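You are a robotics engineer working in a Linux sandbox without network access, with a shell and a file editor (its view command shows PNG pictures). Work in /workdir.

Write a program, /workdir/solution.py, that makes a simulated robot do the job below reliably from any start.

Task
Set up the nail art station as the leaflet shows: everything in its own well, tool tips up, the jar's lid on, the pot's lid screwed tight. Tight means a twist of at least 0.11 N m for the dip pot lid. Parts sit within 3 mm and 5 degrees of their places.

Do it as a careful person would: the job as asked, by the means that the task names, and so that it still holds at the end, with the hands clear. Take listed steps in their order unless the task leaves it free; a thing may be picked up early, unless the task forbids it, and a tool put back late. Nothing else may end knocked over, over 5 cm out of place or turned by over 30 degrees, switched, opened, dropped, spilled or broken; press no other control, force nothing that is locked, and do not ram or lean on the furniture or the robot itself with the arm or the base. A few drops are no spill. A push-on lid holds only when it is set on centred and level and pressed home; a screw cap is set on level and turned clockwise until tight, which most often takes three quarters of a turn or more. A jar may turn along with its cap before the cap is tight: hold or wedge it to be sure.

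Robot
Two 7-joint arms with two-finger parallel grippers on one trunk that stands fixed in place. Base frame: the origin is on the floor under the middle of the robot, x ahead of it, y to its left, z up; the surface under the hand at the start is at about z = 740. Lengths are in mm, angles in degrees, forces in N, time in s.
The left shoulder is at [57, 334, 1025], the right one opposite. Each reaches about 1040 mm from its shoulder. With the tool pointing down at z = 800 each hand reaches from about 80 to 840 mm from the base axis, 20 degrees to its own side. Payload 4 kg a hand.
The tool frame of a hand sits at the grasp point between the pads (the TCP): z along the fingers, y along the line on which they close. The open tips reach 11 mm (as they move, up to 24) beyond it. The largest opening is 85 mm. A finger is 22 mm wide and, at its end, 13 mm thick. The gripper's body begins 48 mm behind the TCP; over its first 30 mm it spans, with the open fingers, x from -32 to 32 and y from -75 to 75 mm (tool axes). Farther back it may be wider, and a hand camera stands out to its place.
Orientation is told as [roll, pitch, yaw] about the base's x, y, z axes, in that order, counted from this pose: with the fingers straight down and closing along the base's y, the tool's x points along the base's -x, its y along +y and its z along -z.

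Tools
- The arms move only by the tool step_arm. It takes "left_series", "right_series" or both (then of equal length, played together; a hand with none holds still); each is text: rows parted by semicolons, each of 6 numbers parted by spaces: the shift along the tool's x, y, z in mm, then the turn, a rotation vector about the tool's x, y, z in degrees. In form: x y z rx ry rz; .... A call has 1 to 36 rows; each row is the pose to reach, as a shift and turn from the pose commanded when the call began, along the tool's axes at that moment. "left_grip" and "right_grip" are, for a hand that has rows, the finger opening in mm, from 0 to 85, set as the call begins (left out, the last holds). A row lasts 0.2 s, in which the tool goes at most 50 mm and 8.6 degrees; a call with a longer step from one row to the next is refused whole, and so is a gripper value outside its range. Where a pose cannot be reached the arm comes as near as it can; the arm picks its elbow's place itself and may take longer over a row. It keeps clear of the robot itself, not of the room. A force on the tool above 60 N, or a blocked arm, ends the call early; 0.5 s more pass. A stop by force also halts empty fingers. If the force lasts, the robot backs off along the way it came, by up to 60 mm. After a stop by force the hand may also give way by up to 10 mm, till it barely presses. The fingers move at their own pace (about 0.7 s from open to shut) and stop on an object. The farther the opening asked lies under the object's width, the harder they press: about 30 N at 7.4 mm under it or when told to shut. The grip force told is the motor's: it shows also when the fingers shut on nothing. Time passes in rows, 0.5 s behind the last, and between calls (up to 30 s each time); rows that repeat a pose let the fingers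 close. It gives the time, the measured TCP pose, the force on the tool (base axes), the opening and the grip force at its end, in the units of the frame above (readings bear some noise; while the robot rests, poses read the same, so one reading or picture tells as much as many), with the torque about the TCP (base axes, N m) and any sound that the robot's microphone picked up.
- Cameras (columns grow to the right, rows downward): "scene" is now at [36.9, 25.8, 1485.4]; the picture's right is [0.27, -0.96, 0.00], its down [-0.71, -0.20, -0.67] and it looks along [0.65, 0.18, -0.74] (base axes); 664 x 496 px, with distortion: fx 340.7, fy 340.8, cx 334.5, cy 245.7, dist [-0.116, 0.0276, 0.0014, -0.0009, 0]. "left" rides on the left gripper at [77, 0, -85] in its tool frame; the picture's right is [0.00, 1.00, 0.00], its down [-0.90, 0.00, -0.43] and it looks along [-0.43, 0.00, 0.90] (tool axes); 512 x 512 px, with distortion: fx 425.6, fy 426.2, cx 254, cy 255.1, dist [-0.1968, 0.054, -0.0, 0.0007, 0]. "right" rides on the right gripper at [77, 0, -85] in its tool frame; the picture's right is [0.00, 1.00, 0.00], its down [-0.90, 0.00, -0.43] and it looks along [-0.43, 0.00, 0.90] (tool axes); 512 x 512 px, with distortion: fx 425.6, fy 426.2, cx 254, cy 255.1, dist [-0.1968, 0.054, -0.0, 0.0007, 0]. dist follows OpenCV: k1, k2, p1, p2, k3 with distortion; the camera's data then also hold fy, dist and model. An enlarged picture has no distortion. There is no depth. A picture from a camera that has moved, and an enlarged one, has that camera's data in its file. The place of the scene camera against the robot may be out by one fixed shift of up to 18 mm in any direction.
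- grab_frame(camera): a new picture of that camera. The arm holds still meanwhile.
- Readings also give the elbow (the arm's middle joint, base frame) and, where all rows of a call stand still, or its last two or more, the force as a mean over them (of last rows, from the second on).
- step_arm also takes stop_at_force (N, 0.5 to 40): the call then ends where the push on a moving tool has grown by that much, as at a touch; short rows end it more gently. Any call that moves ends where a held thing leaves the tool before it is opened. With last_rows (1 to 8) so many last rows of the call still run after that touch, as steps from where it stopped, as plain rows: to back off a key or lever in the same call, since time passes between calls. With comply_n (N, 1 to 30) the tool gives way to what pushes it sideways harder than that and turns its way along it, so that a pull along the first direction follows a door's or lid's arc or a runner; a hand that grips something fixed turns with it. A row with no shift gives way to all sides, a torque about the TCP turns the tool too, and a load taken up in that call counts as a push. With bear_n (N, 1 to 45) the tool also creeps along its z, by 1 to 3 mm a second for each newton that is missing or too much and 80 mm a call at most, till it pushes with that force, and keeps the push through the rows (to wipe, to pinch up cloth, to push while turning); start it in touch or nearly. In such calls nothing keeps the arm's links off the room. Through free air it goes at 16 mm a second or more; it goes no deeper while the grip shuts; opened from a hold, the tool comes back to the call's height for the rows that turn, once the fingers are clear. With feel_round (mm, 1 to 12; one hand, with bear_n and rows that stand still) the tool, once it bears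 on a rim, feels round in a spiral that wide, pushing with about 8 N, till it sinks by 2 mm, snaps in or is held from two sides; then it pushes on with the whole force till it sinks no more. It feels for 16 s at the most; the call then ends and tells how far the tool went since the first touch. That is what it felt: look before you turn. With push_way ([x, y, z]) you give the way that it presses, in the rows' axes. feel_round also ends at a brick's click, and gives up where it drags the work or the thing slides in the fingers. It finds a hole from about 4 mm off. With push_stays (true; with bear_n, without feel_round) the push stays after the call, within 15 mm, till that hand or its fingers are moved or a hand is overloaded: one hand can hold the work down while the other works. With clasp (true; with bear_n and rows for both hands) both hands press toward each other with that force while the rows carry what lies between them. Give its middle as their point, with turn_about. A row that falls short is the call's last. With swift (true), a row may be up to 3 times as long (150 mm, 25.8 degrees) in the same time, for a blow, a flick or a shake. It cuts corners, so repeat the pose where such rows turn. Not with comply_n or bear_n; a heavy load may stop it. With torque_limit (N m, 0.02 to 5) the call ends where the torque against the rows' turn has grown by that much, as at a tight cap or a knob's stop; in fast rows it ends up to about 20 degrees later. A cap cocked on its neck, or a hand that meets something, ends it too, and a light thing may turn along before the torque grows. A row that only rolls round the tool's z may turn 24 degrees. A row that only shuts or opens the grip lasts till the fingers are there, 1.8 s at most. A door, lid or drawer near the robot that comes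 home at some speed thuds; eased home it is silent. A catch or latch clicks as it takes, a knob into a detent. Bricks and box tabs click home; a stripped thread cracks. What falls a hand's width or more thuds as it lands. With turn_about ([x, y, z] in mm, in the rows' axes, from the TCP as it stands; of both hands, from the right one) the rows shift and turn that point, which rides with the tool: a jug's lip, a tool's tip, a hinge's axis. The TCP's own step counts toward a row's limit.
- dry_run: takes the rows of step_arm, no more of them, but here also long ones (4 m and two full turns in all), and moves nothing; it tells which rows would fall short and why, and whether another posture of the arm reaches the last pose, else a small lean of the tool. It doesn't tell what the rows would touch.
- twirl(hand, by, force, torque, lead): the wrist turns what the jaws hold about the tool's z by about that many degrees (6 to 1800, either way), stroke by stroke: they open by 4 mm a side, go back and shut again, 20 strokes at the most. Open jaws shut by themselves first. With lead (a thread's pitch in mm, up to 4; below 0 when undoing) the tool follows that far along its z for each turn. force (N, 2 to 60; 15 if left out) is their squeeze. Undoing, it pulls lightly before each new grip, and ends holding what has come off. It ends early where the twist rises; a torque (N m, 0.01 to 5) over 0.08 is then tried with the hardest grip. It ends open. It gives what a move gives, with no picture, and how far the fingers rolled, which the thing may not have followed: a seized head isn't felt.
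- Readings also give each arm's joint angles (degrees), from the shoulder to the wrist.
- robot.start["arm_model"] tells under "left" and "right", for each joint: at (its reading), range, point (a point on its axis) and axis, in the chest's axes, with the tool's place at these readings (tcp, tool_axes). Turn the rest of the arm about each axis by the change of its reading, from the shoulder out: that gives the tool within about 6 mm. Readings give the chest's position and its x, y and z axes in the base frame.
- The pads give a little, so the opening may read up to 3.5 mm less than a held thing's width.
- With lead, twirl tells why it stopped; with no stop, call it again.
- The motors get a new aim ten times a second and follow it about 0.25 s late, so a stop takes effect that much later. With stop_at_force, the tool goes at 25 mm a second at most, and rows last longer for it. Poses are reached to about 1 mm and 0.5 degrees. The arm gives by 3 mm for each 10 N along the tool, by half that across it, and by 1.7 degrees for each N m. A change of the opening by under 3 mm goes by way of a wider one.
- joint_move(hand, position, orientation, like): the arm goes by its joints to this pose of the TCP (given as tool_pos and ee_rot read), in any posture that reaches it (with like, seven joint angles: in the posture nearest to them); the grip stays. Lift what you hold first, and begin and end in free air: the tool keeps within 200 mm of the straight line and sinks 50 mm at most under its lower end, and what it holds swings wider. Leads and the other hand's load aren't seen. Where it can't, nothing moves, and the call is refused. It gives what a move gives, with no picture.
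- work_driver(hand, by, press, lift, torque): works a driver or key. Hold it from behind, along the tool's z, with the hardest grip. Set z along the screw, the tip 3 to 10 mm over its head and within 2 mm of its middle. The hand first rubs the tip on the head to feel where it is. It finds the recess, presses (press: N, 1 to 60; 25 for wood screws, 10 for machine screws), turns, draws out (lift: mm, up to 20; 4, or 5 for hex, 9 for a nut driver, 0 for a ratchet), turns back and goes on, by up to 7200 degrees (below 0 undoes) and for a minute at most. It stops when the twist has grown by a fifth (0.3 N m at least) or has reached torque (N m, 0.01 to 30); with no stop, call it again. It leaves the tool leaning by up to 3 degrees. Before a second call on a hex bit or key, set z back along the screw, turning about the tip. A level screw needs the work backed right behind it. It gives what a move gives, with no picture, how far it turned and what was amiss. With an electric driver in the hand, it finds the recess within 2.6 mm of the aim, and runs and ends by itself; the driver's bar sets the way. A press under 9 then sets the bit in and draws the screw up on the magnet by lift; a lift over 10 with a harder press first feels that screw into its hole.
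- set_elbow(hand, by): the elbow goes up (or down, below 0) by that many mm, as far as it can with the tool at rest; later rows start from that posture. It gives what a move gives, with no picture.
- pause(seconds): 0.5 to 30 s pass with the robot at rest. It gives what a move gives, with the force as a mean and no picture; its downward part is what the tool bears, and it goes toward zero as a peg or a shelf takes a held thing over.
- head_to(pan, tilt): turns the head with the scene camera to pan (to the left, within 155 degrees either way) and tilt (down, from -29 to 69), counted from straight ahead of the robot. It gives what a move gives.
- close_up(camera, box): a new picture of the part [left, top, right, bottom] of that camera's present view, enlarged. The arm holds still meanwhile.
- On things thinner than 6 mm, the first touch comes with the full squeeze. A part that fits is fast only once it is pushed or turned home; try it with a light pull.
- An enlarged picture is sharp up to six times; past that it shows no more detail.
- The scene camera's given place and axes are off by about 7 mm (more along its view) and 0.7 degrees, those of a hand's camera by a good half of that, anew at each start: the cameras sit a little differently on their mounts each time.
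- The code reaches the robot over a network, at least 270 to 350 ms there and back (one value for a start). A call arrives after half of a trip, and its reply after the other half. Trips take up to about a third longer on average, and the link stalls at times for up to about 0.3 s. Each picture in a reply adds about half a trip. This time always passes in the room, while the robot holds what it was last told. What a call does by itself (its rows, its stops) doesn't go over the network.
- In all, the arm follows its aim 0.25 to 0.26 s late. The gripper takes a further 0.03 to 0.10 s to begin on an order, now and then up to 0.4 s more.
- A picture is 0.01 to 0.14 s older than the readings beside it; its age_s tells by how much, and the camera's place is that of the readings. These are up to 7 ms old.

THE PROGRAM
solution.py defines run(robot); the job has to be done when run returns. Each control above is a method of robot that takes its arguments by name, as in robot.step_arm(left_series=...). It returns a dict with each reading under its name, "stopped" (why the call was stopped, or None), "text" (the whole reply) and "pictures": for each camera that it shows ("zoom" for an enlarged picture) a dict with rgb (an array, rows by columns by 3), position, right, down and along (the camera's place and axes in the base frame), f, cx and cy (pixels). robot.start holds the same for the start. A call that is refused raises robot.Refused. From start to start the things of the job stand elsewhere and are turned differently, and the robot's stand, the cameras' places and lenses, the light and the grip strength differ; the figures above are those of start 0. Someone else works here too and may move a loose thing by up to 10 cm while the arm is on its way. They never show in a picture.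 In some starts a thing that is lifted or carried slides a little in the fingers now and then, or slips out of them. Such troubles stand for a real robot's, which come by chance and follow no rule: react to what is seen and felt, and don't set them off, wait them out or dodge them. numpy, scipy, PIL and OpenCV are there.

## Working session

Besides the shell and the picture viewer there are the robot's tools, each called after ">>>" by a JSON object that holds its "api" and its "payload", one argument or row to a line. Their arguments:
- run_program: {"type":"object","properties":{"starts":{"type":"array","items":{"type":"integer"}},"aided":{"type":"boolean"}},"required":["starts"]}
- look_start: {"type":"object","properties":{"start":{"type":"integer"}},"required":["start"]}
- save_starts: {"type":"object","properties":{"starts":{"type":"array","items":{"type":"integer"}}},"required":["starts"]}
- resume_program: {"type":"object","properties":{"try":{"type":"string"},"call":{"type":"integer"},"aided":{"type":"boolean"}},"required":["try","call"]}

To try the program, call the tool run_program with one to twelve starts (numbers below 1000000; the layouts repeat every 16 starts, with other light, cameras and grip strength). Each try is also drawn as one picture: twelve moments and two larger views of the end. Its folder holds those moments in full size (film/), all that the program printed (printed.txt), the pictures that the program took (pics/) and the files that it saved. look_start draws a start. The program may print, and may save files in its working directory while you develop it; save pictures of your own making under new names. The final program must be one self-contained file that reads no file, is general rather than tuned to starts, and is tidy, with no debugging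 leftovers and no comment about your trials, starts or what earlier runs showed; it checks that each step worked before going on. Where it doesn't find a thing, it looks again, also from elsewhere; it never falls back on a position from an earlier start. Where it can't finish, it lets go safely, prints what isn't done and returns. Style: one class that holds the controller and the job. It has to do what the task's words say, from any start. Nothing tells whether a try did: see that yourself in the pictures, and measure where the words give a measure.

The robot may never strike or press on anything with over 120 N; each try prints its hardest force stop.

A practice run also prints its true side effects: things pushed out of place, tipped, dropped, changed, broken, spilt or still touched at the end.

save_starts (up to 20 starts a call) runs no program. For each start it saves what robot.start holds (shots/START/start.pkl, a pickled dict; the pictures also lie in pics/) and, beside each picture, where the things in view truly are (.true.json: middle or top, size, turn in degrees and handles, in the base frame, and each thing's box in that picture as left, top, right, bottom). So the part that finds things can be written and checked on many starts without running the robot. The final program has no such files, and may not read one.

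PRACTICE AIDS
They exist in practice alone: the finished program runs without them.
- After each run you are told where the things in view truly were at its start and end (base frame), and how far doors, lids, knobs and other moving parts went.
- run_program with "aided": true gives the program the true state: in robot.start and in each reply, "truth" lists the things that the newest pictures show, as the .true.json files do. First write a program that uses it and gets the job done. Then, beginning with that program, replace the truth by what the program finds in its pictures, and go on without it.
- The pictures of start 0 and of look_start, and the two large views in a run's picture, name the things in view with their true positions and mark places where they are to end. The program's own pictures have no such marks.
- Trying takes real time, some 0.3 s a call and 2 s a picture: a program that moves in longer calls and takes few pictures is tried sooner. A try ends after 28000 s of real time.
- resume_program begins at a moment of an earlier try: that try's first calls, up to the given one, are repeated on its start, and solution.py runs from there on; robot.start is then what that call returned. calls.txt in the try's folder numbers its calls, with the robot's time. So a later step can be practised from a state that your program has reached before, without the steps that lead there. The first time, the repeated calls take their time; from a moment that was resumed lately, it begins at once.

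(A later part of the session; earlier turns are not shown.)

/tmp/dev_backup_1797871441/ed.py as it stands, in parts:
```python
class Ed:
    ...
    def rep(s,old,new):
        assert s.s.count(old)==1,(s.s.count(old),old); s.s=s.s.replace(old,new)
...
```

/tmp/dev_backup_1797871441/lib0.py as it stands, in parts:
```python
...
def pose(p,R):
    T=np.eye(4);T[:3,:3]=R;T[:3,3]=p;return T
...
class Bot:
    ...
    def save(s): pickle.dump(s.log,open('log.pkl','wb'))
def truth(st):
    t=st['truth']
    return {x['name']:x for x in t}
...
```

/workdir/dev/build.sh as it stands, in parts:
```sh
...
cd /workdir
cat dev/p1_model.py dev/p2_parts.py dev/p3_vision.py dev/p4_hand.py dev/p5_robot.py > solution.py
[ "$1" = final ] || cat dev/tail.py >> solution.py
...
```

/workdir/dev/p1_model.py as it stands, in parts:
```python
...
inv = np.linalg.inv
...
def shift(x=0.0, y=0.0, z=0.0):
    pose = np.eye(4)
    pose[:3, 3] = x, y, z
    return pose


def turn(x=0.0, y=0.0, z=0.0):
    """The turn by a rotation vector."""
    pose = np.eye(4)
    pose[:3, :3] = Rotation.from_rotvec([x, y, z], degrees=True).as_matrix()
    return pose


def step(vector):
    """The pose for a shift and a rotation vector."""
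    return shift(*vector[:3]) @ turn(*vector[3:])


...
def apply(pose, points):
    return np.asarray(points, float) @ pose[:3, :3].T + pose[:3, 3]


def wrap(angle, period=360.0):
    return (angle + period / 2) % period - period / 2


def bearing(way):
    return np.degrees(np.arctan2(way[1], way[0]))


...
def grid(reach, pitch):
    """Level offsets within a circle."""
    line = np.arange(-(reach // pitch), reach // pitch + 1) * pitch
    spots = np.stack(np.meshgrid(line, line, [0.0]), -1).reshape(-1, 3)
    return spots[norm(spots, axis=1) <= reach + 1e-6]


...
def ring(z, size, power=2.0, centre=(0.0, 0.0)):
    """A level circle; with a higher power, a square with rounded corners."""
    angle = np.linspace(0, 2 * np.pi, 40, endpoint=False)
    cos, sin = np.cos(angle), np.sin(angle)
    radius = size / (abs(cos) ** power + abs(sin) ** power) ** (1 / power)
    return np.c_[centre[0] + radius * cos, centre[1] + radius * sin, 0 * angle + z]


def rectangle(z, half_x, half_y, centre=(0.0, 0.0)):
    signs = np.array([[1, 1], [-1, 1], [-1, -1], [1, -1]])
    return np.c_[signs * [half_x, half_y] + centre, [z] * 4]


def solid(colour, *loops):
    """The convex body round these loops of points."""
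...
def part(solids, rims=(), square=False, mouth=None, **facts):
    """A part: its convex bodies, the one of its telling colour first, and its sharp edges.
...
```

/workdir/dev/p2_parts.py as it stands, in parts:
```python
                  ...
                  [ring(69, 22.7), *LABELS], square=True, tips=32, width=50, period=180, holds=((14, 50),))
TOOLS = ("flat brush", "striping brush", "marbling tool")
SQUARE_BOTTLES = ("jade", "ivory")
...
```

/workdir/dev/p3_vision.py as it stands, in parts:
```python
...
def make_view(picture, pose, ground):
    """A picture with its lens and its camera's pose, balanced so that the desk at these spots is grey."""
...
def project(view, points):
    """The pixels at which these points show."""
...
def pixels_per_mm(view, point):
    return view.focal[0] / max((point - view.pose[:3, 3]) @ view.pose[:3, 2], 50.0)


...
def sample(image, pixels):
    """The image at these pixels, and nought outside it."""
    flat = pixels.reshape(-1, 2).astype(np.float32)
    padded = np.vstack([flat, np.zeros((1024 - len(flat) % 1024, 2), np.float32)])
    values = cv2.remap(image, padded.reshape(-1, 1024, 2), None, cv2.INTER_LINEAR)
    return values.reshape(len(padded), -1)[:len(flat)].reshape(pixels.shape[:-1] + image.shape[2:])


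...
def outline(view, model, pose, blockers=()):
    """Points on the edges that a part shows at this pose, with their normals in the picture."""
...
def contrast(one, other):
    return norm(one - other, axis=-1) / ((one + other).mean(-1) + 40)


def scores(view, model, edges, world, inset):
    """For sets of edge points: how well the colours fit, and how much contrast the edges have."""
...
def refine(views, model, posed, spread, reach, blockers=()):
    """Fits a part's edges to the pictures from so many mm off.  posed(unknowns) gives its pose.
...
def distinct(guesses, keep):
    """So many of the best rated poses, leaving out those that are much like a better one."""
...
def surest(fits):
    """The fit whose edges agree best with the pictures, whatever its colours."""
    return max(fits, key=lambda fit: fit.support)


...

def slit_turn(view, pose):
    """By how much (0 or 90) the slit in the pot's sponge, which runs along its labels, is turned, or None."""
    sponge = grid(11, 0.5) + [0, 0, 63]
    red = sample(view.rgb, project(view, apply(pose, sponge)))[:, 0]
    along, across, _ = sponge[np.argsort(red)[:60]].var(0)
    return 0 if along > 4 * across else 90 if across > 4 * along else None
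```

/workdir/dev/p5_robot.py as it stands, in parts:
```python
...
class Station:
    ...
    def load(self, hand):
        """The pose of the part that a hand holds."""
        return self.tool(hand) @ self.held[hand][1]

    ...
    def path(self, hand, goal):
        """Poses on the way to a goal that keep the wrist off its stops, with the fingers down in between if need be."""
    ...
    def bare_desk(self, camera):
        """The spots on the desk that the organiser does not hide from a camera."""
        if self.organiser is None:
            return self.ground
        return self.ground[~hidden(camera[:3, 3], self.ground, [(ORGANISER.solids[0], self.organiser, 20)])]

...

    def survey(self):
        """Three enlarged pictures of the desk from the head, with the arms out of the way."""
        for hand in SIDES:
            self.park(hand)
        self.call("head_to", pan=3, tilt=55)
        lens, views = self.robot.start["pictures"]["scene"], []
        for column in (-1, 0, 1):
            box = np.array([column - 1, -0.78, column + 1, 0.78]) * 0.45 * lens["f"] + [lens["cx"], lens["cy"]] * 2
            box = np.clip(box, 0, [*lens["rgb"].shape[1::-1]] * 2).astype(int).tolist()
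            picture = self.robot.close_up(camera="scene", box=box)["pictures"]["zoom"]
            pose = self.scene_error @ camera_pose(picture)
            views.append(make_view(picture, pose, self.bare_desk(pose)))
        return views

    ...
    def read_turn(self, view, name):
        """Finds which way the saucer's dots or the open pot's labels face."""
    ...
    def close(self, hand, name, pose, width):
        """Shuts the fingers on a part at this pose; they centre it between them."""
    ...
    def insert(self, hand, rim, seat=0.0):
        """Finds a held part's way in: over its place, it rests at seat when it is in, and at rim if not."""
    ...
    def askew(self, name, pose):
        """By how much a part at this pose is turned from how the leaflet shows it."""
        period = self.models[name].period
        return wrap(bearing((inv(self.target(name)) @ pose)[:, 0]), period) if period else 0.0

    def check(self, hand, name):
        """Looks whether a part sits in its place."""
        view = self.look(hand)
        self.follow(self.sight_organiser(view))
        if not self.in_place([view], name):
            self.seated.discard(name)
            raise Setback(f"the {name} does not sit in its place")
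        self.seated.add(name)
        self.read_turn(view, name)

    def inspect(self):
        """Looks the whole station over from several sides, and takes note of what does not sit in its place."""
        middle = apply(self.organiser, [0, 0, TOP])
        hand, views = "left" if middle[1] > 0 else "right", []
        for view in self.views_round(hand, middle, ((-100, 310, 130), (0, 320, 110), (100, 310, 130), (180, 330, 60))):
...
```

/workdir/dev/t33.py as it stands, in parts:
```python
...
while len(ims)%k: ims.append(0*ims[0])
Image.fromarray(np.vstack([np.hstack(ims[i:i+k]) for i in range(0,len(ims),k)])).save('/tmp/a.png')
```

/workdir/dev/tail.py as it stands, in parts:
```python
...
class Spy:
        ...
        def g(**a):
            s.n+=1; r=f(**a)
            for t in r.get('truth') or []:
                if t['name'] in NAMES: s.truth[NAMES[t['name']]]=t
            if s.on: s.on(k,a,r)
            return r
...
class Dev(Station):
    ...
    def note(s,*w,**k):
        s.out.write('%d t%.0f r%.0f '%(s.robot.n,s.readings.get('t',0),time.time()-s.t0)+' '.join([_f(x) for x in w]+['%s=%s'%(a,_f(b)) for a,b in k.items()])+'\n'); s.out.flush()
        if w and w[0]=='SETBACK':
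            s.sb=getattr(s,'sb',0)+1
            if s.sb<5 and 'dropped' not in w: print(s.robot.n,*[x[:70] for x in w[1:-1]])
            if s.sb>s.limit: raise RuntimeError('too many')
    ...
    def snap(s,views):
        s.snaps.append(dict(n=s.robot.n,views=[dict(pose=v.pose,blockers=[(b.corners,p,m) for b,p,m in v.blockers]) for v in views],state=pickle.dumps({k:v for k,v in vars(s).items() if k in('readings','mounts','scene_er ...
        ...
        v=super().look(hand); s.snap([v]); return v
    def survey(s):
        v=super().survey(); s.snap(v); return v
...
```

```bash
cd /workdir/dev; for s in 104 88 14 1 2 3 5 7; do echo == $s; grep -v '^   \.' ../runs/022_start$s/trace.txt | grep -E 'zoom|SETBACK|choose' | cut -c1-150 | grep -E 'zoom|SETBACK' ; done; grep -v '^   \.' ../runs/022_start14/trace.txt | grep flat | cut -c1-170
cat > t36.py <<'EOF'
exec(open('v.py').read())
rows=[]
for s in (104,88,14,1,2,3,5,7):
    L=pickle.load(open(f'../runs/022_start{s}/log.pkl','rb'))
    r=[]
    for e in L:
        im=cv2.resize(e['zoom']['rgb'],(256,256),interpolation=cv2.INTER_AREA).copy()
        cv2.putText(im,'%d %s'%(s,round(wrap(e['truth']['yaw']-bearing(e['org'][:,0]),180),1)),(4,16),0,0.55,(0,255,0),1)
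        r.append(im)
    r+= [np.zeros((256,256,3),np.uint8)]*(5-len(r))
    rows.append(np.hstack(r))
print(L[0]['zoom']['rgb'].shape, {k:v for k,v in L[0]['zoom'].items() if k!='rgb'})
Image.fromarray(np.vstack(rows[:4])).save('/tmp/a.png');Image.fromarray(np.vstack(rows[4:])).save('/tmp/b.png')
EOF
python3 t36.py
```

```text
== 104
80 t216 r468 zoom 0 True [634.6, 146.7, 745.2]@-179.8 err[-1.4, 1.7, -0.3] true@2.0/0
93 t244 r514 zoom -4.30 True [635.2, 146.0, 746.6]@176.1 err[-0.8, 1.0, 1.1] true@-3.0/0
106 t272 r555 zoom 19.60 True [635.2, 145.7, 745.8]@-164.6 err[-0.8, 0.7, 0.3] true@16.0/0
119 t295 r590 zoom 53.30 True [634.9, 144.9, 744.9]@-111.4 err[-2.1, -1.1, -0.6] true@69.0/0
133 t320 r631 zoom true True [636.2, 146.5, 745.9]@-179.5 err[-0.8, 1.5, 0.4] true@1.0/0
== 88
78 t218 r500 zoom 0 True [635.4, 145.5, 745.8]@-179.6 err[-1.6, 0.5, 0.3] true@1.0/0
92 t247 r544 zoom -6.90 True [635.8, 145.8, 746.0]@173.7 err[-1.2, -0.2, 0.5] true@-6.0/0
105 t274 r584 zoom 11.50 True [635.5, 146.1, 746.4]@-174.6 err[-0.5, 0.1, 0.9] true@5.0/0
118 t301 r628 zoom 37.30 True [635.1, 145.6, 745.6]@-137.4 err[-1.9, -0.4, 0.1] true@40.0/0
133 t326 r667 zoom true True [635.8, 146.1, 746.2]@-179.6 err[-1.2, 1.1, 0.7] true@-2.0/0
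== 14
111 t244 r526 zoom 0 False [605.8, 360.0, 743.9]@-0.0/90.0 err[1.2, 0.0, -0.1] true@-90.0/90
125 t262 r552 zoom -5.60 False [604.9, 359.6, 744.9]@-0.7/89.7 err[0.4, -0.1, 1.2] true@-91.0/90
== 1
67 t184 r453 zoom 0 True [513.8, -64.6, 746.4]@95.2 err[-0.2, -0.6, 0.9] true@-85.0/0
81 t211 r495 zoom -11.10 True [512.6, -64.5, 746.2]@84.4 err[-1.4, -0.5, 0.7] true@-97.0/0
94 t234 r536 zoom 10.90 True [513.1, -65.0, 745.3]@95.6 err[-0.9, -1.0, -0.2] true@-86.0/0
107 t258 r569 zoom -49.00 True [513.2, -64.2, 746.2]@46.6 err[-0.8, -0.2, 0.7] true@-135.0/0
123 t286 r611 zoom true True [513.4, -64.7, 746.3]@95.3 err[-0.6, -0.7, 0.8] true@-86.0/0
== 2
60 t174 r431 zoom 0 True [547.9, -112.6, 747.0]@89.2 err[-0.1, -0.6, 1.5] true@-91.0/0
73 t199 r467 zoom -9.10 True [547.1, -112.4, 745.8]@80.1 err[-0.9, -0.4, 0.3] true@-100.0/0
86 t223 r511 zoom 10.70 True [547.0, -112.4, 745.9]@90.7 err[-1.0, -0.4, 0.4] true@-90.0/0
100 t248 r548 zoom -38.60 True [546.9, -112.8, 746.1]@52.5 err[-1.1, 0.2, 0.6] true@-132.0/0
114 t272 r587 zoom true True [546.8, -112.9, 746.7]@88.9 err[-0.2, -0.9, 1.2] true@-97.0/0
== 3
65 t181 r451 zoom 0 True [428.9, -128.2, 746.8]@85.3 err[-0.1, -0.2, 1.3] true@-95.0/0
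79 t208 r492 zoom -7.10 True [428.7, -128.5, 746.0]@78.2 err[-0.3, -0.5, 0.5] true@-102.0/0
93 t232 r533 zoom 15.10 True [429.2, -127.8, 745.4]@93.3 err[0.2, 0.2, -0.1] true@-87.0/0
107 t258 r571 zoom -21.60 True [428.7, -128.4, 746.3]@71.8 err[-0.3, -0.4, 0.8] true@-108.0/0
123 t283 r610 zoom true True [428.7, -127.6, 746.0]@84.9 err[-0.3, -0.6, 0.5] true@-95.0/0
== 5
59 t177 r425 zoom 0 True [443.8, -119.9, 746.8]@98.2 err[0.8, -0.9, 1.3] true@-82.0/0
73 t205 r470 zoom -11.10 True [442.8, -120.2, 745.3]@87.3 err[-0.2, -1.2, -0.2] true@-94.0/0
86 t229 r512 zoom 11.10 True [442.2, -119.5, 746.1]@98.6 err[-0.8, -0.5, 0.6] true@-83.0/0
100 t254 r551 zoom 25.50 True [442.2, -119.5, 746.0]@124.3 err[-0.8, -0.5, 0.5] true@-59.0/0
114 t279 r591 zoom true True [442.2, -120.1, 746.2]@98.1 err[-0.8, -1.1, 0.7] true@-84.0/0
== 7
58 t174 r427 zoom 0 True [478.8, -110.2, 746.3]@87.7 err[-0.2, -0.2, 0.8] true@-92.0/0
71 t199 r466 zoom -5.90 True [477.7, -110.1, 745.7]@81.7 err[-1.3, -1.1, 0.2] true@-98.0/0
84 t223 r505 zoom 19.00 True [477.7, -110.3, 746.0]@100.8 err[-0.3, -0.3, 0.5] true@-79.0/0
97 t248 r544 zoom 42.60 True [478.2, -110.4, 746.0]@143.5 err[0.2, -0.4, 0.5] true@-37.0/0
111 t273 r586 zoom true True [478.2, -110.4, 746.3]@87.8 err[-0.8, -0.4, 0.8] true@-92.0/0
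27 t82 r205 find flat brush 0.83 0.88 [480.5, 455.3, 758.0]@1.0/90.0 err[2.0, 2.4, -0.0] true@-88.0/90
27 t82 r321 choose flat brush left [-179.0, 0.0, 0.0] cost=21.59 lean=-90 back=0.00 more=20 direct=False
31 t121 r350 sight flat brush 3.68 [477.9, 452.7, 758.3]@1.6/90.0 err[-0.6, 0.5, 0.3] true@-88.0/90
31 t121 r351 choose flat brush left [-178.4, 0.0, 0.0] cost=22.03 lean=-90 back=0.00 more=20 direct=False
35 t127 r359 sight flat brush 0.51 [478.2, 452.3, 758.5]@1.7/90.0 err[-0.4, 0.1, 0.5] true@-88.0/90
38 t132 r364 closed flat brush 7.80 err[-0.6, 0.2, 0.5] true@-89.0/90
40 t137 r373 load flat brush [-0.1, 0.3, -0.2] [-0.0, -0.2, 0.1] err[-0.2, -1.1, 1.2] true@-90.0/90
45 t146 r384 choose flat brush left [-180.0, 0.0, -0.4] cost=15.58 lean=-90 back=5.69 more=20 direct=False
47 t148 r388 sight flat brush 0.39 [605.9, 360.1, 744.2]@0.3/90.0 err[0.4, -0.6, 0.2] true@-90.0/90
47 t148 r388 choose flat brush left [-179.7, 0.0, -0.4] cost=15.25 lean=-90 back=5.35 more=20 direct=False
51 t154 r396 sight flat brush 0.72 [605.3, 359.9, 744.6]@0.3/90.0 err[-0.2, -0.8, 0.6] true@-90.0/90
54 t158 r402 closed flat brush 7.60 err[0.2, 0.4, 0.6] true@-90.0/90
56 t161 r409 load flat brush [-0.2, 0.3, -0.3] [-0.0, -0.2, 0.1] err[-0.1, -0.2, 0.1] true@-90.0/90
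61 t170 r418 choose flat brush left [-180.0, -0.0, 0.1] cost=14.93 lean=-90 back=5.62 more=20 direct=False
63 t172 r422 sight flat brush 0.54 [605.4, 360.3, 744.1]@0.2/90.0 err[-0.1, 0.5, 0.1] true@-90.0/90
63 t172 r422 choose flat brush left [-179.8, -0.0, 0.1] cost=14.67 lean=-90 back=5.38 more=20 direct=False
67 t178 r429 sight flat brush 0.71 [605.5, 359.8, 744.6]@0.2/90.0 err[0.0, 0.0, 0.6] true@-90.0/90
70 t183 r435 closed flat brush 8.20 err[0.1, 0.0, 0.6] true@-90.0/90
72 t186 r441 load flat brush [-0.3, 0.3, -0.4] [-0.0, -0.2, 0.1] err[-0.3, 0.1, 1.2] true@-90.0/90
77 t194 r450 choose flat brush left [-180.0, -0.0, 0.1] cost=14.92 lean=-90 back=5.62 more=20 direct=False
79 t196 r455 sight flat brush 1.22 [606.1, 361.1, 744.2]@0.1/90.0 err[-0.4, 0.2, 0.2] true@-90.0/90
79 t196 r456 choose flat brush left [-179.9, -0.0, 0.1] cost=14.56 lean=-90 back=5.26 more=20 direct=False
82 t201 r463 sight flat brush 0.48 [606.4, 361.0, 744.6]@0.0/90.0 err[-0.1, -0.0, 0.6] true@-90.0/90
86 t207 r470 closed flat brush 7.60 err[-0.5, 0.3, 0.6] true@-90.0/90
88 t210 r476 load flat brush [0.2, 0.4, -0.2] [-0.0, -0.2, -0.0] err[-1.0, -0.3, 0.0] true@-90.0/90
93 t219 r485 choose flat brush left [-180.0, 0.0, 0.1] cost=14.90 lean=-90 back=5.62 more=20 direct=False
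95 t221 r489 sight flat brush 1.33 [606.0, 361.2, 744.2]@-0.3/90.0 err[-0.5, -0.1, 0.2] true@-90.0/90
95 t221 r489 choose flat brush left [179.7, 0.0, 0.1] cost=14.59 lean=-90 back=5.28 more=20 direct=False
99 t227 r496 sight flat brush 0.50 [605.7, 361.1, 744.5]@-0.2/90.0 err[-0.8, -0.2, 0.5] true@-90.0/90
102 t232 r501 closed flat brush 7.70 err[-0.8, -0.0, 0.5] true@-90.0/90
104 t235 r511 load flat brush [0.2, 0.3, -0.5] [-0.0, -0.2, 0.1] err[0.1, -0.1, 0.3] true@-90.0/90
110 t244 r525 in place flat brush False 0.91 [-35.8, 341.3] 0.06 err[1.2, 0.0, -0.1] true@-90.0/90
111 t244 r526 choose flat brush left [180.0, 0.0, 0.1] cost=14.92 lean=-90 back=5.62 more=20 direct=False
113 t247 r530 sight flat brush 1.17 [604.6, 360.1, 744.2]@-0.3/90.0 err[0.1, -0.2, 0.2] true@-90.0/90
113 t247 r530 choose flat brush left [179.7, 0.0, 0.1] cost=14.58 lean=-90 back=5.27 more=20 direct=False
116 t252 r536 sight flat brush 0.81 [605.1, 360.5, 744.8]@-0.4/90.0 err[0.6, 0.1, 0.8] true@-90.0/90
120 t258 r543 closed flat brush 8.10 err[-0.0, -0.5, 0.8] true@-91.0/90
124 t262 r550 in place flat brush False 0.93 [-36.4, 341.5] -0.46 err[0.4, -0.1, 1.2] true@-91.0/90
125 t262 r552 choose flat brush left [179.3, 0.3, 5.6] cost=26.06 lean=-90 back=5.67 more=20 direct=False
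127 t266 r556 sight flat brush 0.47 [605.1, 360.0, 745.0]@-0.8/89.7 err[0.6, 0.2, 1.3] true@-91.0/90
127 t266 r557 choose flat brush left [179.2, 0.3, 5.6] cost=25.92 lean=-90 back=5.54 more=20 direct=False
130 t271 r562 sight flat brush 0.32 [604.9, 359.9, 744.8]@-0.7/89.7 err[0.4, 0.1, 1.1] true@-91.0/90
133 t275 r567 closed flat brush 8.00 err[-0.2, -0.1, 1.2] true@-90.0/90
(512, 512, 3) {'position': array([ 482.4,  -33.1, 1030.6]), 'right': array([ 9.993e-01, -3.710e-02,  7.000e-04]), 'down': array([-0.0339, -0.9027,  0.4288]), 'along': array([-0.0153, -0.4286, -0.9034]), 'f': 2520.9, 'cx': 315.7, 'cy': 232.5, 'age_s': 0.02}
```

View /tmp/a.png

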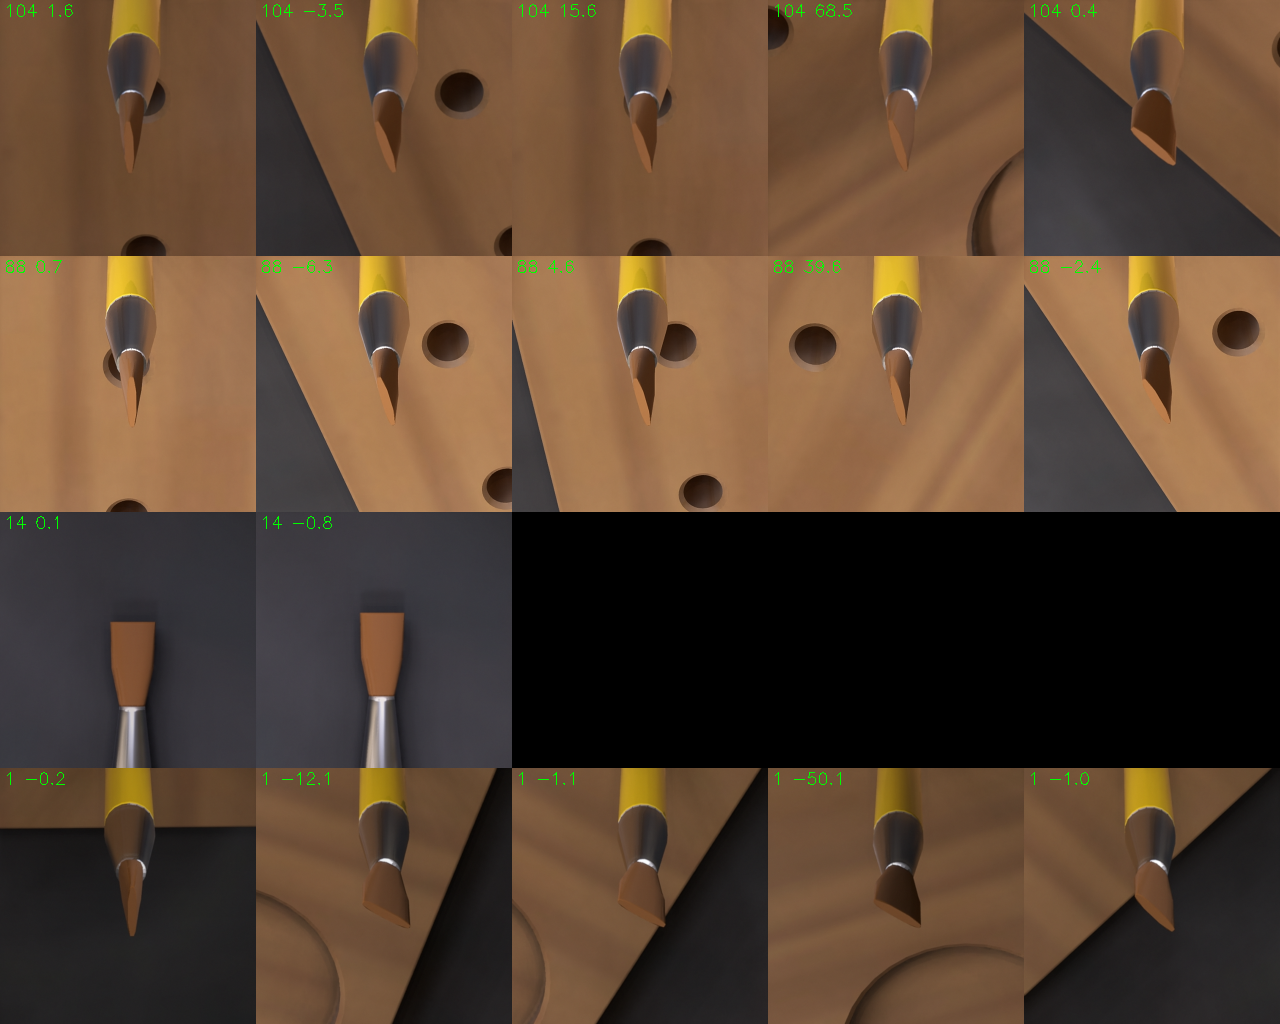

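```bash
cd /workdir/dev; cat > t37.py <<'EOF'
exec(open('v.py').read())
def data():
    out=[]
    for s in (104,88,1,2,3,5,7,14):
        for e in pickle.load(open(f'../runs/022_start{s}/log.pkl','rb')):
            v=make_view(e['zoom'],e['pose'],e['ground']); out.append((s,v,e))
    return out
def oval(z,a,b): return ring(z,1)*[a,b,1]
if __name__=='__main__':
    D=data(); ims=[]
    M=part([solid('brown',oval(118,2.1,2.1),oval(124,3.3,1.5),oval(131,3.6,0.6))],[oval(131,3.6,0.6)])
    for i in (0,4,5,11,13,35):
        s,v,e=D[i]; t=e['truth']; p=e['place']
        if t['tilt']<10: p=shift(*p[:3,3])@turn(z=t['yaw'])
        im=np.clip(e['zoom']['rgb']*1.4,0,255).astype(np.uint8)
        for c in project(v,apply(p,np.vstack([oval(118,2.1,2.1),oval(124,3.3,1.5),oval(131,3.6,0.6)]))): cv2.circle(im,(int(c[0]),int(c[1])),0,(0,255,0),1)
        ims.append(cv2.resize(im[140:400,150:370],None,fx=2,fy=2,interpolation=cv2.INTER_CUBIC)); print(pixels_per_mm(v,apply(p,[0,0,131])))
    Image.fromarray(np.vstack([np.hstack(ims[:3]),np.hstack(ims[3:])])).save('/tmp/a.png')
EOF
python3 t37.py
```

```text
15.140184237347611
15.605647213535269
14.542211483055134
14.382487755148006
14.390339864565092
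11.846398712189075
```

View /tmp/a.png

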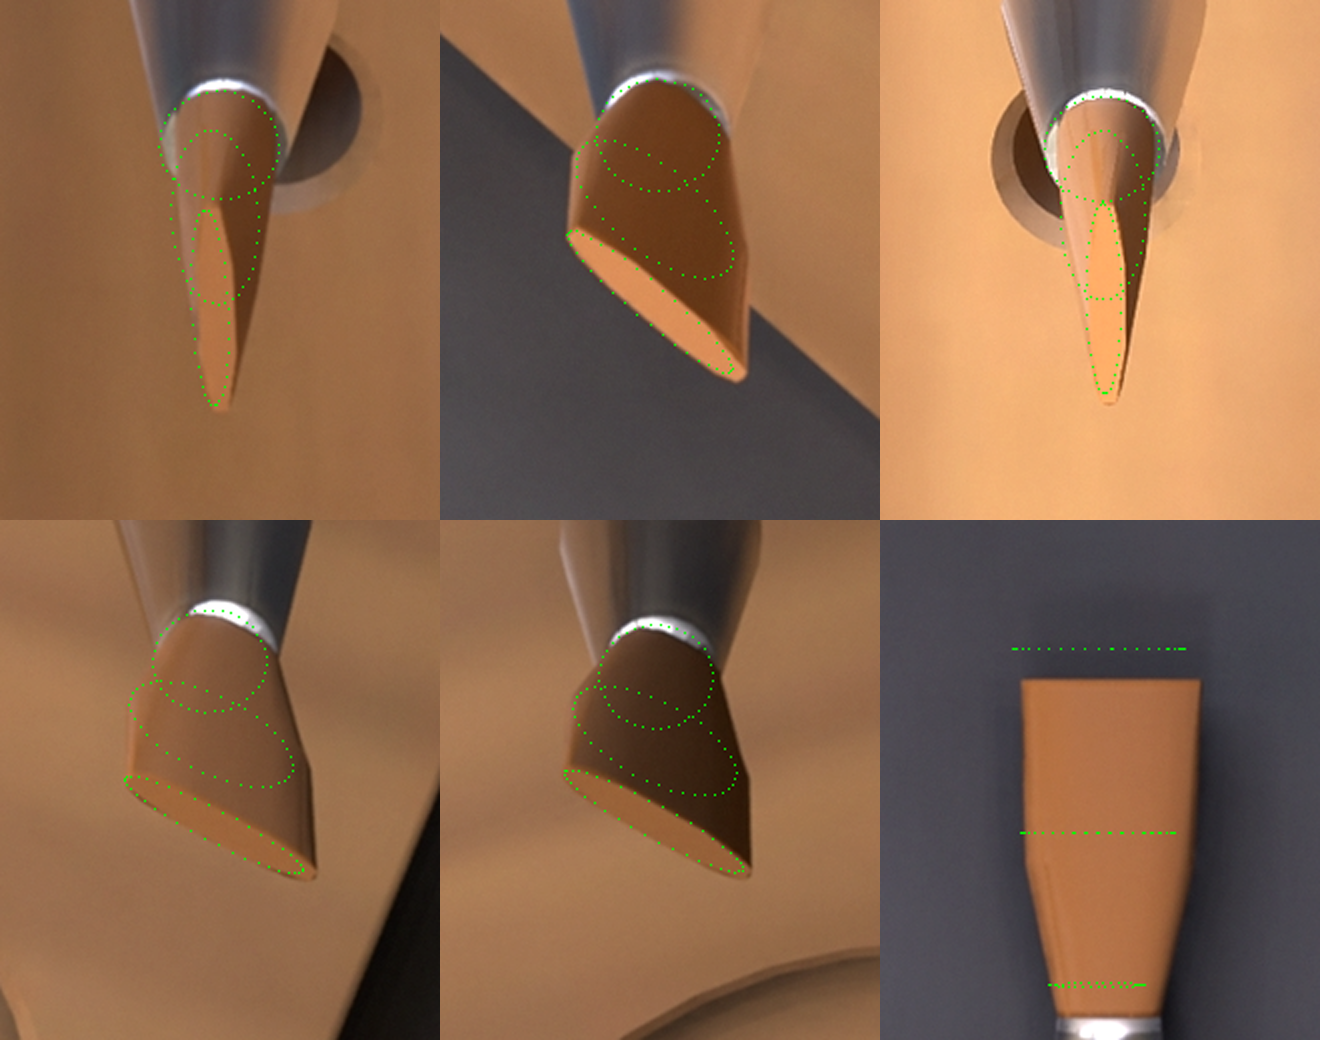

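```bash
cd /workdir/dev; cat > t38.py <<'EOF'
exec(open('t37.py').read().split("if __name__")[0])
D=[d for d in data() if d[2]['truth']['tilt']<10]
top=oval(131,3.75,0.7)
M=part([solid('brown',oval(117,2.0,2.0),oval(123.5,3.55,1.25),top)],[top])
def radon(view,pose,cap=0.08,g=0.15,coarse=2):
    spots=grid(1.6,0.12)[:,None]
    def sharp(by):
        a,b=(sample(view.rgb,project(view,apply(pose,spots+apply(turn(z=by),oval(131,3.75+m,0.7+m))))) for m in (-g,g))
        return np.minimum(contrast(a,b),cap).mean(1).max()
    by=max(np.arange(-90,90,4),key=sharp)
    by=max(by+np.arange(-4,4.1,0.5),key=sharp)
    return by,sharp(by)/cap
def fit(view,pose):
    fits=[refine([view],M,lambda u:pose@step([u[0],u[1],0,0,0,by+u[2]]),[2,2,20],1.2) for by in range(0,180,20)]
    f=surest(fits); return wrap(bearing((inv(pose)@f.pose)[:,0]),180),f.support
E=[]
for s,v,e in D:
    p=e['place']; t=wrap(e['truth']['yaw']-bearing(p[:,0]),180)
    t0=time.time(); r=[radon(v,p),radon(v,p,0.04),radon(v,p,0.15),fit(v,p)]
    E.append([wrap(a-t,180) for a,_ in r])
    print(s,e['tag'],'%.1f'%t,' | '.join('%5.1f %.2f'%(wrap(a-t,180),b) for a,b in r),'%.1fs'%(time.time()-t0))
E=np.array(E); print(E.mean(0).round(2),E.std(0).round(2),abs(E).max(0).round(1))
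EOF
python3 t38.py
```

```text
104 0 1.8   0.2 0.95 |  -0.3 1.00 |   0.2 0.73 |   0.3 0.66 2.6s
104 -4.3 0.9  -0.4 0.98 |  -0.4 1.00 |   0.1 0.85 |   1.1 0.69 2.5s
104 19.6 0.6   0.4 0.96 |  -0.6 1.00 |   0.4 0.76 |   0.7 0.62 2.8s
104 53.3 0.4   2.1 0.91 |  -0.9 1.00 |   0.1 0.62 |  -0.3 0.41 2.7s
104 true 0.5  -1.5 1.00 |  -2.0 1.00 |  -0.5 1.00 |   0.1 0.89 2.5s
88 0 0.6   1.4 0.85 |   0.9 0.99 |   2.4 0.67 |   0.1 0.66 2.5s
88 -6.9 0.3   0.2 0.83 |   0.2 1.00 |   0.2 0.66 |   0.5 0.55 2.5s
88 11.5 -0.4   0.4 0.97 |  -0.6 1.00 |   0.9 0.76 |   0.2 0.68 2.7s
88 37.3 -2.6   0.6 0.97 |  -0.4 1.00 |   0.1 0.74 |  -0.2 0.71 2.9s
88 true -2.4  -1.1 0.77 |   1.4 0.97 |  -0.6 0.63 |   0.5 0.50 2.9s
1 0 -0.2   0.7 0.89 |   0.2 1.00 |   0.2 0.80 |  -0.5 0.75 2.9s
1 -11.1 -1.4   2.4 0.84 |  -0.6 0.97 |   2.4 0.59 |   0.6 0.57 2.9s
1 10.9 -1.6   1.1 0.85 |  -1.4 0.99 |   0.6 0.61 |   1.1 0.59 3.3s
1 -49.0 -1.6   0.1 0.93 |   0.1 0.99 |  -0.9 0.75 |  -0.7 0.74 2.7s
1 true -1.3   0.8 0.88 |   0.3 0.98 |   1.3 0.79 |  -0.1 0.78 2.7s
2 0 -0.2  -0.3 0.89 |  -0.8 0.99 |   1.2 0.79 |  -0.5 0.77 2.5s
2 -9.1 -0.1   0.6 0.85 |  -2.9 0.96 |   2.1 0.65 |   0.2 0.66 2.8s
2 10.7 -0.7  -0.8 0.88 |  -0.8 0.99 |   1.7 0.73 |   0.7 0.74 2.6s
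2 -38.6 -4.5   1.0 0.88 |   0.5 0.98 |  -0.5 0.72 |   3.6 0.57 2.8s
2 true -5.9  -0.1 0.90 |  -1.6 0.99 |   0.4 0.77 |   0.8 0.75 2.9s
3 0 -0.3  -0.7 0.91 |  -0.2 1.00 |   1.3 0.84 |  -0.5 0.78 2.5s
3 -7.1 -0.2   1.7 0.96 |   1.2 0.99 |   0.2 0.92 |   0.2 0.82 2.5s
3 15.1 -0.3   0.8 0.93 |   0.3 0.97 |   1.3 0.88 |   0.5 0.83 2.5s
3 -21.6 0.2  -0.2 0.96 |  -0.2 0.99 |   1.3 0.86 |   0.1 0.73 2.4s
3 true 0.1   0.4 0.95 |  -0.1 0.98 |   0.9 0.91 |  -0.0 0.77 2.5s
5 0 -0.2  -0.3 0.98 |  -0.3 1.00 |  -0.3 0.89 |  -0.4 0.85 2.4s
5 -11.1 -1.3   1.3 0.84 |   0.8 0.99 |   1.8 0.59 |   0.3 0.64 2.4s
5 11.1 -1.6   1.6 0.84 |   1.6 0.99 |   2.1 0.66 |   1.4 0.72 2.4s
5 25.5 -3.3   0.3 0.96 |   0.3 0.99 |   0.3 0.84 |   0.8 0.79 2.5s
5 true -2.1   1.6 0.81 |   0.6 1.00 |   3.1 0.56 |   1.0 0.60 2.6s
7 0 0.3  -0.3 0.91 |  -0.8 0.99 |   0.2 0.79 |  -0.3 0.82 2.4s
7 -5.9 0.3  -0.3 0.93 |  -0.3 0.99 |   0.2 0.85 |   0.7 0.82 2.4s
7 19.0 0.2   2.8 0.85 |  -1.2 0.99 |   2.8 0.75 |   0.4 0.81 2.4s
7 42.6 -0.5   1.0 0.88 |   1.5 1.00 |   0.5 0.72 |   1.2 0.85 2.5s
7 true 0.2  -0.7 0.80 |  -1.2 0.97 |   2.8 0.56 |   2.2 0.61 2.5s
[ 0.48 -0.22  0.87  0.46] [0.98 0.97 1.04 0.82] [2.8 2.9 3.1 3.6]
```

```bash
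cd /workdir/dev; nproc; cat > t39.py <<'EOF'
exec(open('t37.py').read().split("if __name__")[0])
from multiprocessing import Pool
cv2.setNumThreads(1)
D=[d for d in data() if d[2]['truth']['tilt']<10]
def model(a=3.75,b=0.7,ma=3.55,mb=1.25,mz=123.5,r=2.0):
    top=oval(131,a,b); return part([solid('brown',oval(117,r,r),oval(mz,ma,mb),top)],[top])
def fit(view,pose,M,reach=1.2,stepby=20,again=False):
    fits=[refine([view],M,lambda u:pose@step([u[0],u[1],0,0,0,by+u[2]]),[3,3,20],reach) for by in range(0,180,stepby)]
    f=surest(fits)
    if again:
        p=f.pose
        f=surest([f]+[refine([view],M,lambda u:p@step([u[0],u[1],0,0,0,by+u[2]]),[3,3,20],0.5) for by in (-4,0,4)])
    return wrap(bearing((inv(pose)@f.pose)[:,0]),180),f.support
def job(a):
    kw,off,opt=a; M=model(**kw); E=[];rng=np.random.default_rng(0)
    for s,v,e in D:
        p=shift(*apply(turn(z=rng.uniform(0,360)),[off,0,0]))@e['place']@turn(z=rng.uniform(-90,90)*(off>0)); t=wrap(e['truth']['yaw']-bearing(p[:,0]),180)
        by,sup=fit(v,p,M,**opt); E.append((wrap(by-t,180),sup))
    E=np.array(E); g=E[:,1]>0.35
    return '%s off%s %s mean %.2f sd %.2f max %.1f sup %.2f min %.2f low %d'%(kw,off,opt,E[g,0].mean(),E[g,0].std(),abs(E[g,0]).max(),E[:,1].mean(),E[:,1].min(),(~g).sum())
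if __name__=='__main__':
    J=[({},0,{})]+[({k:v},0,{}) for k,vs in dict(a=(3.65,3.9),b=(0.6,0.8),ma=(3.4,3.7),mb=(1.1,1.4),mz=(122.5,124.5),r=(1.85,2.15)).items() for v in vs]
    J+=[({},o,dict(reach=r,again=g)) for o in (0,1.5,3) for r in (1.2,2.5) for g in (False,True)]
    for r in Pool(4).imap(job,J): print(r,flush=True)
EOF
OMP_NUM_THREADS=1 OPENBLAS_NUM_THREADS=1 python3 t39.py
```

```text
2
{} off0 {} mean 0.41 sd 0.87 max 3.6 sup 0.71 min 0.43 low 0
{'a': 3.65} off0 {} mean 0.51 sd 1.02 max 4.3 sup 0.68 min 0.44 low 0
{'a': 3.9} off0 {} mean 0.17 sd 0.71 max 2.2 sup 0.70 min 0.43 low 0
{'b': 0.6} off0 {} mean 0.96 sd 1.12 max 4.7 sup 0.69 min 0.45 low 0
{'b': 0.8} off0 {} mean 0.56 sd 1.06 max 4.5 sup 0.67 min 0.37 low 0
{'ma': 3.4} off0 {} mean 0.39 sd 0.82 max 3.4 sup 0.69 min 0.43 low 0
{'ma': 3.7} off0 {} mean 0.36 sd 0.76 max 2.4 sup 0.72 min 0.42 low 0
{'mb': 1.1} off0 {} mean 0.35 sd 0.81 max 2.4 sup 0.71 min 0.43 low 0
{'mb': 1.4} off0 {} mean 0.27 sd 0.79 max 2.4 sup 0.72 min 0.44 low 0
{'mz': 122.5} off0 {} mean 0.40 sd 0.72 max 2.7 sup 0.70 min 0.43 low 0
{'mz': 124.5} off0 {} mean 0.41 sd 0.85 max 3.7 sup 0.70 min 0.45 low 0
{'r': 1.85} off0 {} mean 0.65 sd 1.05 max 5.1 sup 0.66 min 0.44 low 0
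{'r': 2.15} off0 {} mean 0.37 sd 0.57 max 1.5 sup 0.72 min 0.49 low 0
{} off0 {'reach': 1.2, 'again': False} mean 0.41 sd 0.87 max 3.6 sup 0.71 min 0.43 low 0
{} off0 {'reach': 1.2, 'again': True} mean 0.59 sd 1.02 max 3.6 sup 0.71 min 0.43 low 0
{} off0 {'reach': 2.5, 'again': False} mean 0.53 sd 1.33 max 4.3 sup 0.72 min 0.51 low 0
{} off0 {'reach': 2.5, 'again': True} mean 0.55 sd 1.34 max 4.2 sup 0.72 min 0.52 low 0
{} off1.5 {'reach': 1.2, 'again': False} mean 3.39 sd 5.76 max 13.0 sup 0.31 min 0.18 low 28
{} off1.5 {'reach': 1.2, 'again': True} mean 4.60 sd 14.52 max 51.6 sup 0.40 min 0.20 low 21
{} off1.5 {'reach': 2.5, 'again': False} mean -3.22 sd 9.93 max 42.7 sup 0.62 min 0.26 low 2
{} off1.5 {'reach': 2.5, 'again': True} mean -2.94 sd 9.53 max 42.7 sup 0.64 min 0.32 low 1
{} off3 {'reach': 1.2, 'again': False} mean -47.17 sd 31.82 max 79.0 sup 0.20 min 0.05 low 33
{} off3 {'reach': 1.2, 'again': True} mean -59.93 sd 33.17 max 84.6 sup 0.21 min 0.05 low 32
{} off3 {'reach': 2.5, 'again': False} mean -38.19 sd 35.57 max 88.4 sup 0.27 min 0.11 low 29
{} off3 {'reach': 2.5, 'again': True} mean -29.08 sd 34.92 max 88.4 sup 0.29 min 0.11 low 27
```

```bash
cd /workdir/dev; cat > t39.py <<'EOF'
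exec(open('t37.py').read().split("if __name__")[0])
from multiprocessing import Pool
cv2.setNumThreads(1)
D=[d for d in data() if d[2]['truth']['tilt']<10]
def model(a=3.85,b=0.7,ma=3.65,mb=1.35,mz=123,r=2.15):
    top=oval(131,a,b); return part([solid('brown',oval(117,r,r),oval(mz,ma,mb),top)],[top])
def fit(view,pose,M,pitch=0.2,inset=2.5,keep=4,reach=0.4,cap=0.1,st=5):
    spots=grid(4,pitch); G=[]
    for by in range(0,180,st):
        p=pose@turn(z=by); e=outline(view,M,p)
        px=project(view,spots[:,None]+apply(p,e.points))
        m=np.minimum(contrast(sample(view.rgb,px-inset*e.normals),sample(view.rgb,px+inset*e.normals)),cap).mean(1) if cap else scores(view,M,e,spots[:,None]+apply(p,e.points),inset)[1]
        G.append((m.max(),shift(*spots[m.argmax()])@p))
    G.sort(key=lambda g:-g[0])
    f=surest(refine([view],M,lambda u:p@step([u[0],u[1],0,0,0,u[2]]),[3,3,20],reach) for _,p in G[:keep])
    return wrap(bearing((inv(pose)@f.pose)[:,0]),180),f.support
def job(a):
    kw,off,opt=a; M=model(**kw); E=[];rng=np.random.default_rng(0);t0=time.time()
    for s,v,e in D:
        p=shift(*apply(turn(z=rng.uniform(0,360)),[off,0,0]))@e['place']@turn(z=rng.uniform(-90,90)*(off>0)); t=wrap(e['truth']['yaw']-bearing(p[:,0]),180)
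        by,sup=fit(v,p,M,**opt); E.append((wrap(by-t,180),sup))
    E=np.array(E); g=E[:,1]>0.35
    return '%s off%s %s mean %.2f sd %.2f max %.1f sup %.2f min %.2f low %d  %.1fs'%(kw,off,opt,E[g,0].mean(),E[g,0].std(),abs(E[g,0]).max(),E[:,1].mean(),E[:,1].min(),(~g).sum(),(time.time()-t0)/len(D))
if __name__=='__main__':
    J=[({},0,{}),({},3,{}),({},3,dict(cap=0)),({},3,dict(keep=1)),({},3,dict(keep=2)),({},3,dict(pitch=0.3,inset=3)),({},3,dict(reach=0.25)),({},3,dict(reach=0.7)),({},3,dict(cap=0.06)),({},3,dict(cap=0,keep=1))]
    for r in Pool(2).imap(job,J): print(r,flush=True)
EOF
OMP_NUM_THREADS=1 OPENBLAS_NUM_THREADS=1 python3 t39.py
```

```text
{} off0 {} mean 0.35 sd 0.67 max 1.4 sup 0.72 min 0.48 low 0  0.9s
{} off3 {} mean 0.24 sd 0.65 max 1.5 sup 0.72 min 0.47 low 0  0.9s
{} off3 {'cap': 0} mean 0.40 sd 0.70 max 1.5 sup 0.72 min 0.47 low 0  1.5s
{} off3 {'keep': 1} mean 0.30 sd 0.59 max 1.5 sup 0.71 min 0.47 low 0  0.8s
{} off3 {'keep': 2} mean 0.29 sd 0.65 max 1.5 sup 0.72 min 0.47 low 0  0.8s
{} off3 {'pitch': 0.3, 'inset': 3} mean 0.35 sd 0.65 max 1.6 sup 0.72 min 0.48 low 0  0.5s
{} off3 {'reach': 0.25} mean 0.25 sd 0.66 max 1.5 sup 0.72 min 0.46 low 0  0.8s
{} off3 {'reach': 0.7} mean 0.32 sd 0.56 max 1.6 sup 0.72 min 0.48 low 0  0.9s
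{} off3 {'cap': 0.06} mean 0.25 sd 0.64 max 1.5 sup 0.72 min 0.49 low 0  0.9s
{} off3 {'cap': 0, 'keep': 1} mean -1.98 sd 12.86 max 76.9 sup 0.70 min 0.43 low 0  1.4s
```

```bash
cd /workdir/dev; cat ed.py; cat > /tmp/e.py <<'EOF'
import sys; sys.path.insert(0,'/workdir/dev')
from ed import Ed
with Ed('p1_model.py') as e:
    e.rep('''def rectangle(z,''','''def oval(z, half_x, half_y):
    return ring(z, 1.0) * [half_x, half_y, 1]


def rectangle(z,''')
with Ed('p2_parts.py') as e:
    e.rep('''TOOLS = (''','''BRISTLES = part([solid("brown", ring(117, 2.15), oval(123, 3.65, 1.35), oval(131, 3.85, 0.7))], [oval(131, 3.85, 0.7)])
TOOLS = (''')
with Ed('p3_vision.py') as e:
    e.rep('''def slit_turn(''','''def bristles_turn(view, pose):
    """How far the flat brush is turned from this pose, by its bristles in an enlarged picture; 0 if they are unclear."""
    spots, guesses = grid(4, 0.2), []
    for turned in (pose @ turn(z=by) for by in range(0, 180, 5)):
        edges = outline(view, BRISTLES, turned)
        pixels = project(view, spots[:, None] + apply(turned, edges.points))
        inner, outer = (sample(view.rgb, pixels + out * edges.normals) for out in (-2.5, 2.5))
        merit = np.minimum(contrast(inner, outer), 0.1).mean(1)
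        guesses.append((merit.max(), shift(*spots[merit.argmax()]) @ turned))
    rough, = distinct(guesses, keep=1)
    fit = refine([view], BRISTLES, lambda u: rough @ step([*u[:2], 0, 0, 0, u[2]]), [3, 3, 20], reach=0.7)
    return bearing((inv(pose) @ fit.pose)[:, 0]) if fit.support > 0.35 else 0.0


def slit_turn(''')
    e.rep("by its bristles in an enlarged picture; 0 if they are unclear.","by its bristles in an enlarged picture; 0 if unclear.")
with Ed('p5_robot.py') as e:
    e.rep('''    def survey(self):''','''    def look_closely(self, hand, view, point):
        """An enlarged picture of a point in a hand camera's present view."""
        middle = np.clip(project(view, point), 43, view.size - 44)
        box = np.r_[middle - 43, middle + 43].astype(int).tolist()
        picture = self.robot.close_up(camera=hand, box=box)["pictures"]["zoom"]
        return make_view(picture, view.pose, self.bare_desk(view.pose))

    def survey(self):''')
    e.rep('''        self.seated.add(name)
        self.read_turn(view, name)
''','''        self.seated.add(name)
        self.read_turn(view, name)
        if name == "flat brush":
            pose = self.places[name]
            tip = self.look_closely(hand, view, apply(pose, BRISTLES.solids[0].middle))
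            self.places[name] = pose @ turn(z=bristles_turn(tip, pose))
''')
with Ed('tail.py') as e:
    e.rep('''    def survey(s):''','''    def look_closely(s,*a):
        v=super().look_closely(*a); s.snap([v]); return v
    def check(s,hand,name):
        super().check(hand,name)
        if name=='flat brush': s.note('spin',s.askew(name,s.places[name]),'true',wrap(s.robot.truth.get(name,{'yaw':np.nan})['yaw']-bearing(s.organiser[:,0]),180))
    def survey(s):''')
EOF
python3 /tmp/e.py; ./build.sh final; python3 lint.py
cat > exp3.py <<'EOF'

class Spun(Dev):
    def hand_over(s,giver):
        t=super().hand_over(giver); n,i,w=s.held[t]
        rng=np.random.default_rng(int(abs(s.organiser[0,3])*1000)); by=rng.choice([-1,1])*rng.choice([6,15,40,85])
        s.note('spun',by); s.held[t]=n,i@turn(z=by),w; return t
    def undone(s): return [n for n in super().undone() if n=='flat brush']
    def inspect(s): pass
def run(robot):
    d=Spun(robot)
    try: d.run()
    except Exception: print(traceback.format_exc()[-400:])
    d.out.close(); pickle.dump(d.snaps,open('snaps.pkl','wb'))
EOF
./build.sh dev/exp3.py
```

```text
class Ed:
    def __init__(s,name): s.p='/workdir/dev/'+name; s.s=open(s.p).read()
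    def rep(s,old,new):
        assert s.s.count(old)==1,(s.s.count(old),old); s.s=s.s.replace(old,new)
    def cut(s,a,b,new):
        assert s.s.count(a)==1,(s.s.count(a),a); i=s.s.index(a); j=s.s.index(b,i+1); s.s=s.s[:i]+new+s.s[j:]
    def __enter__(s): return s
    def __exit__(s,t,*a):
        if t is None: open(s.p,'w').write(s.s)
unused def __init__
no doc: ['evidence', '__init__', 'clear_height']
long: [] 1889
```

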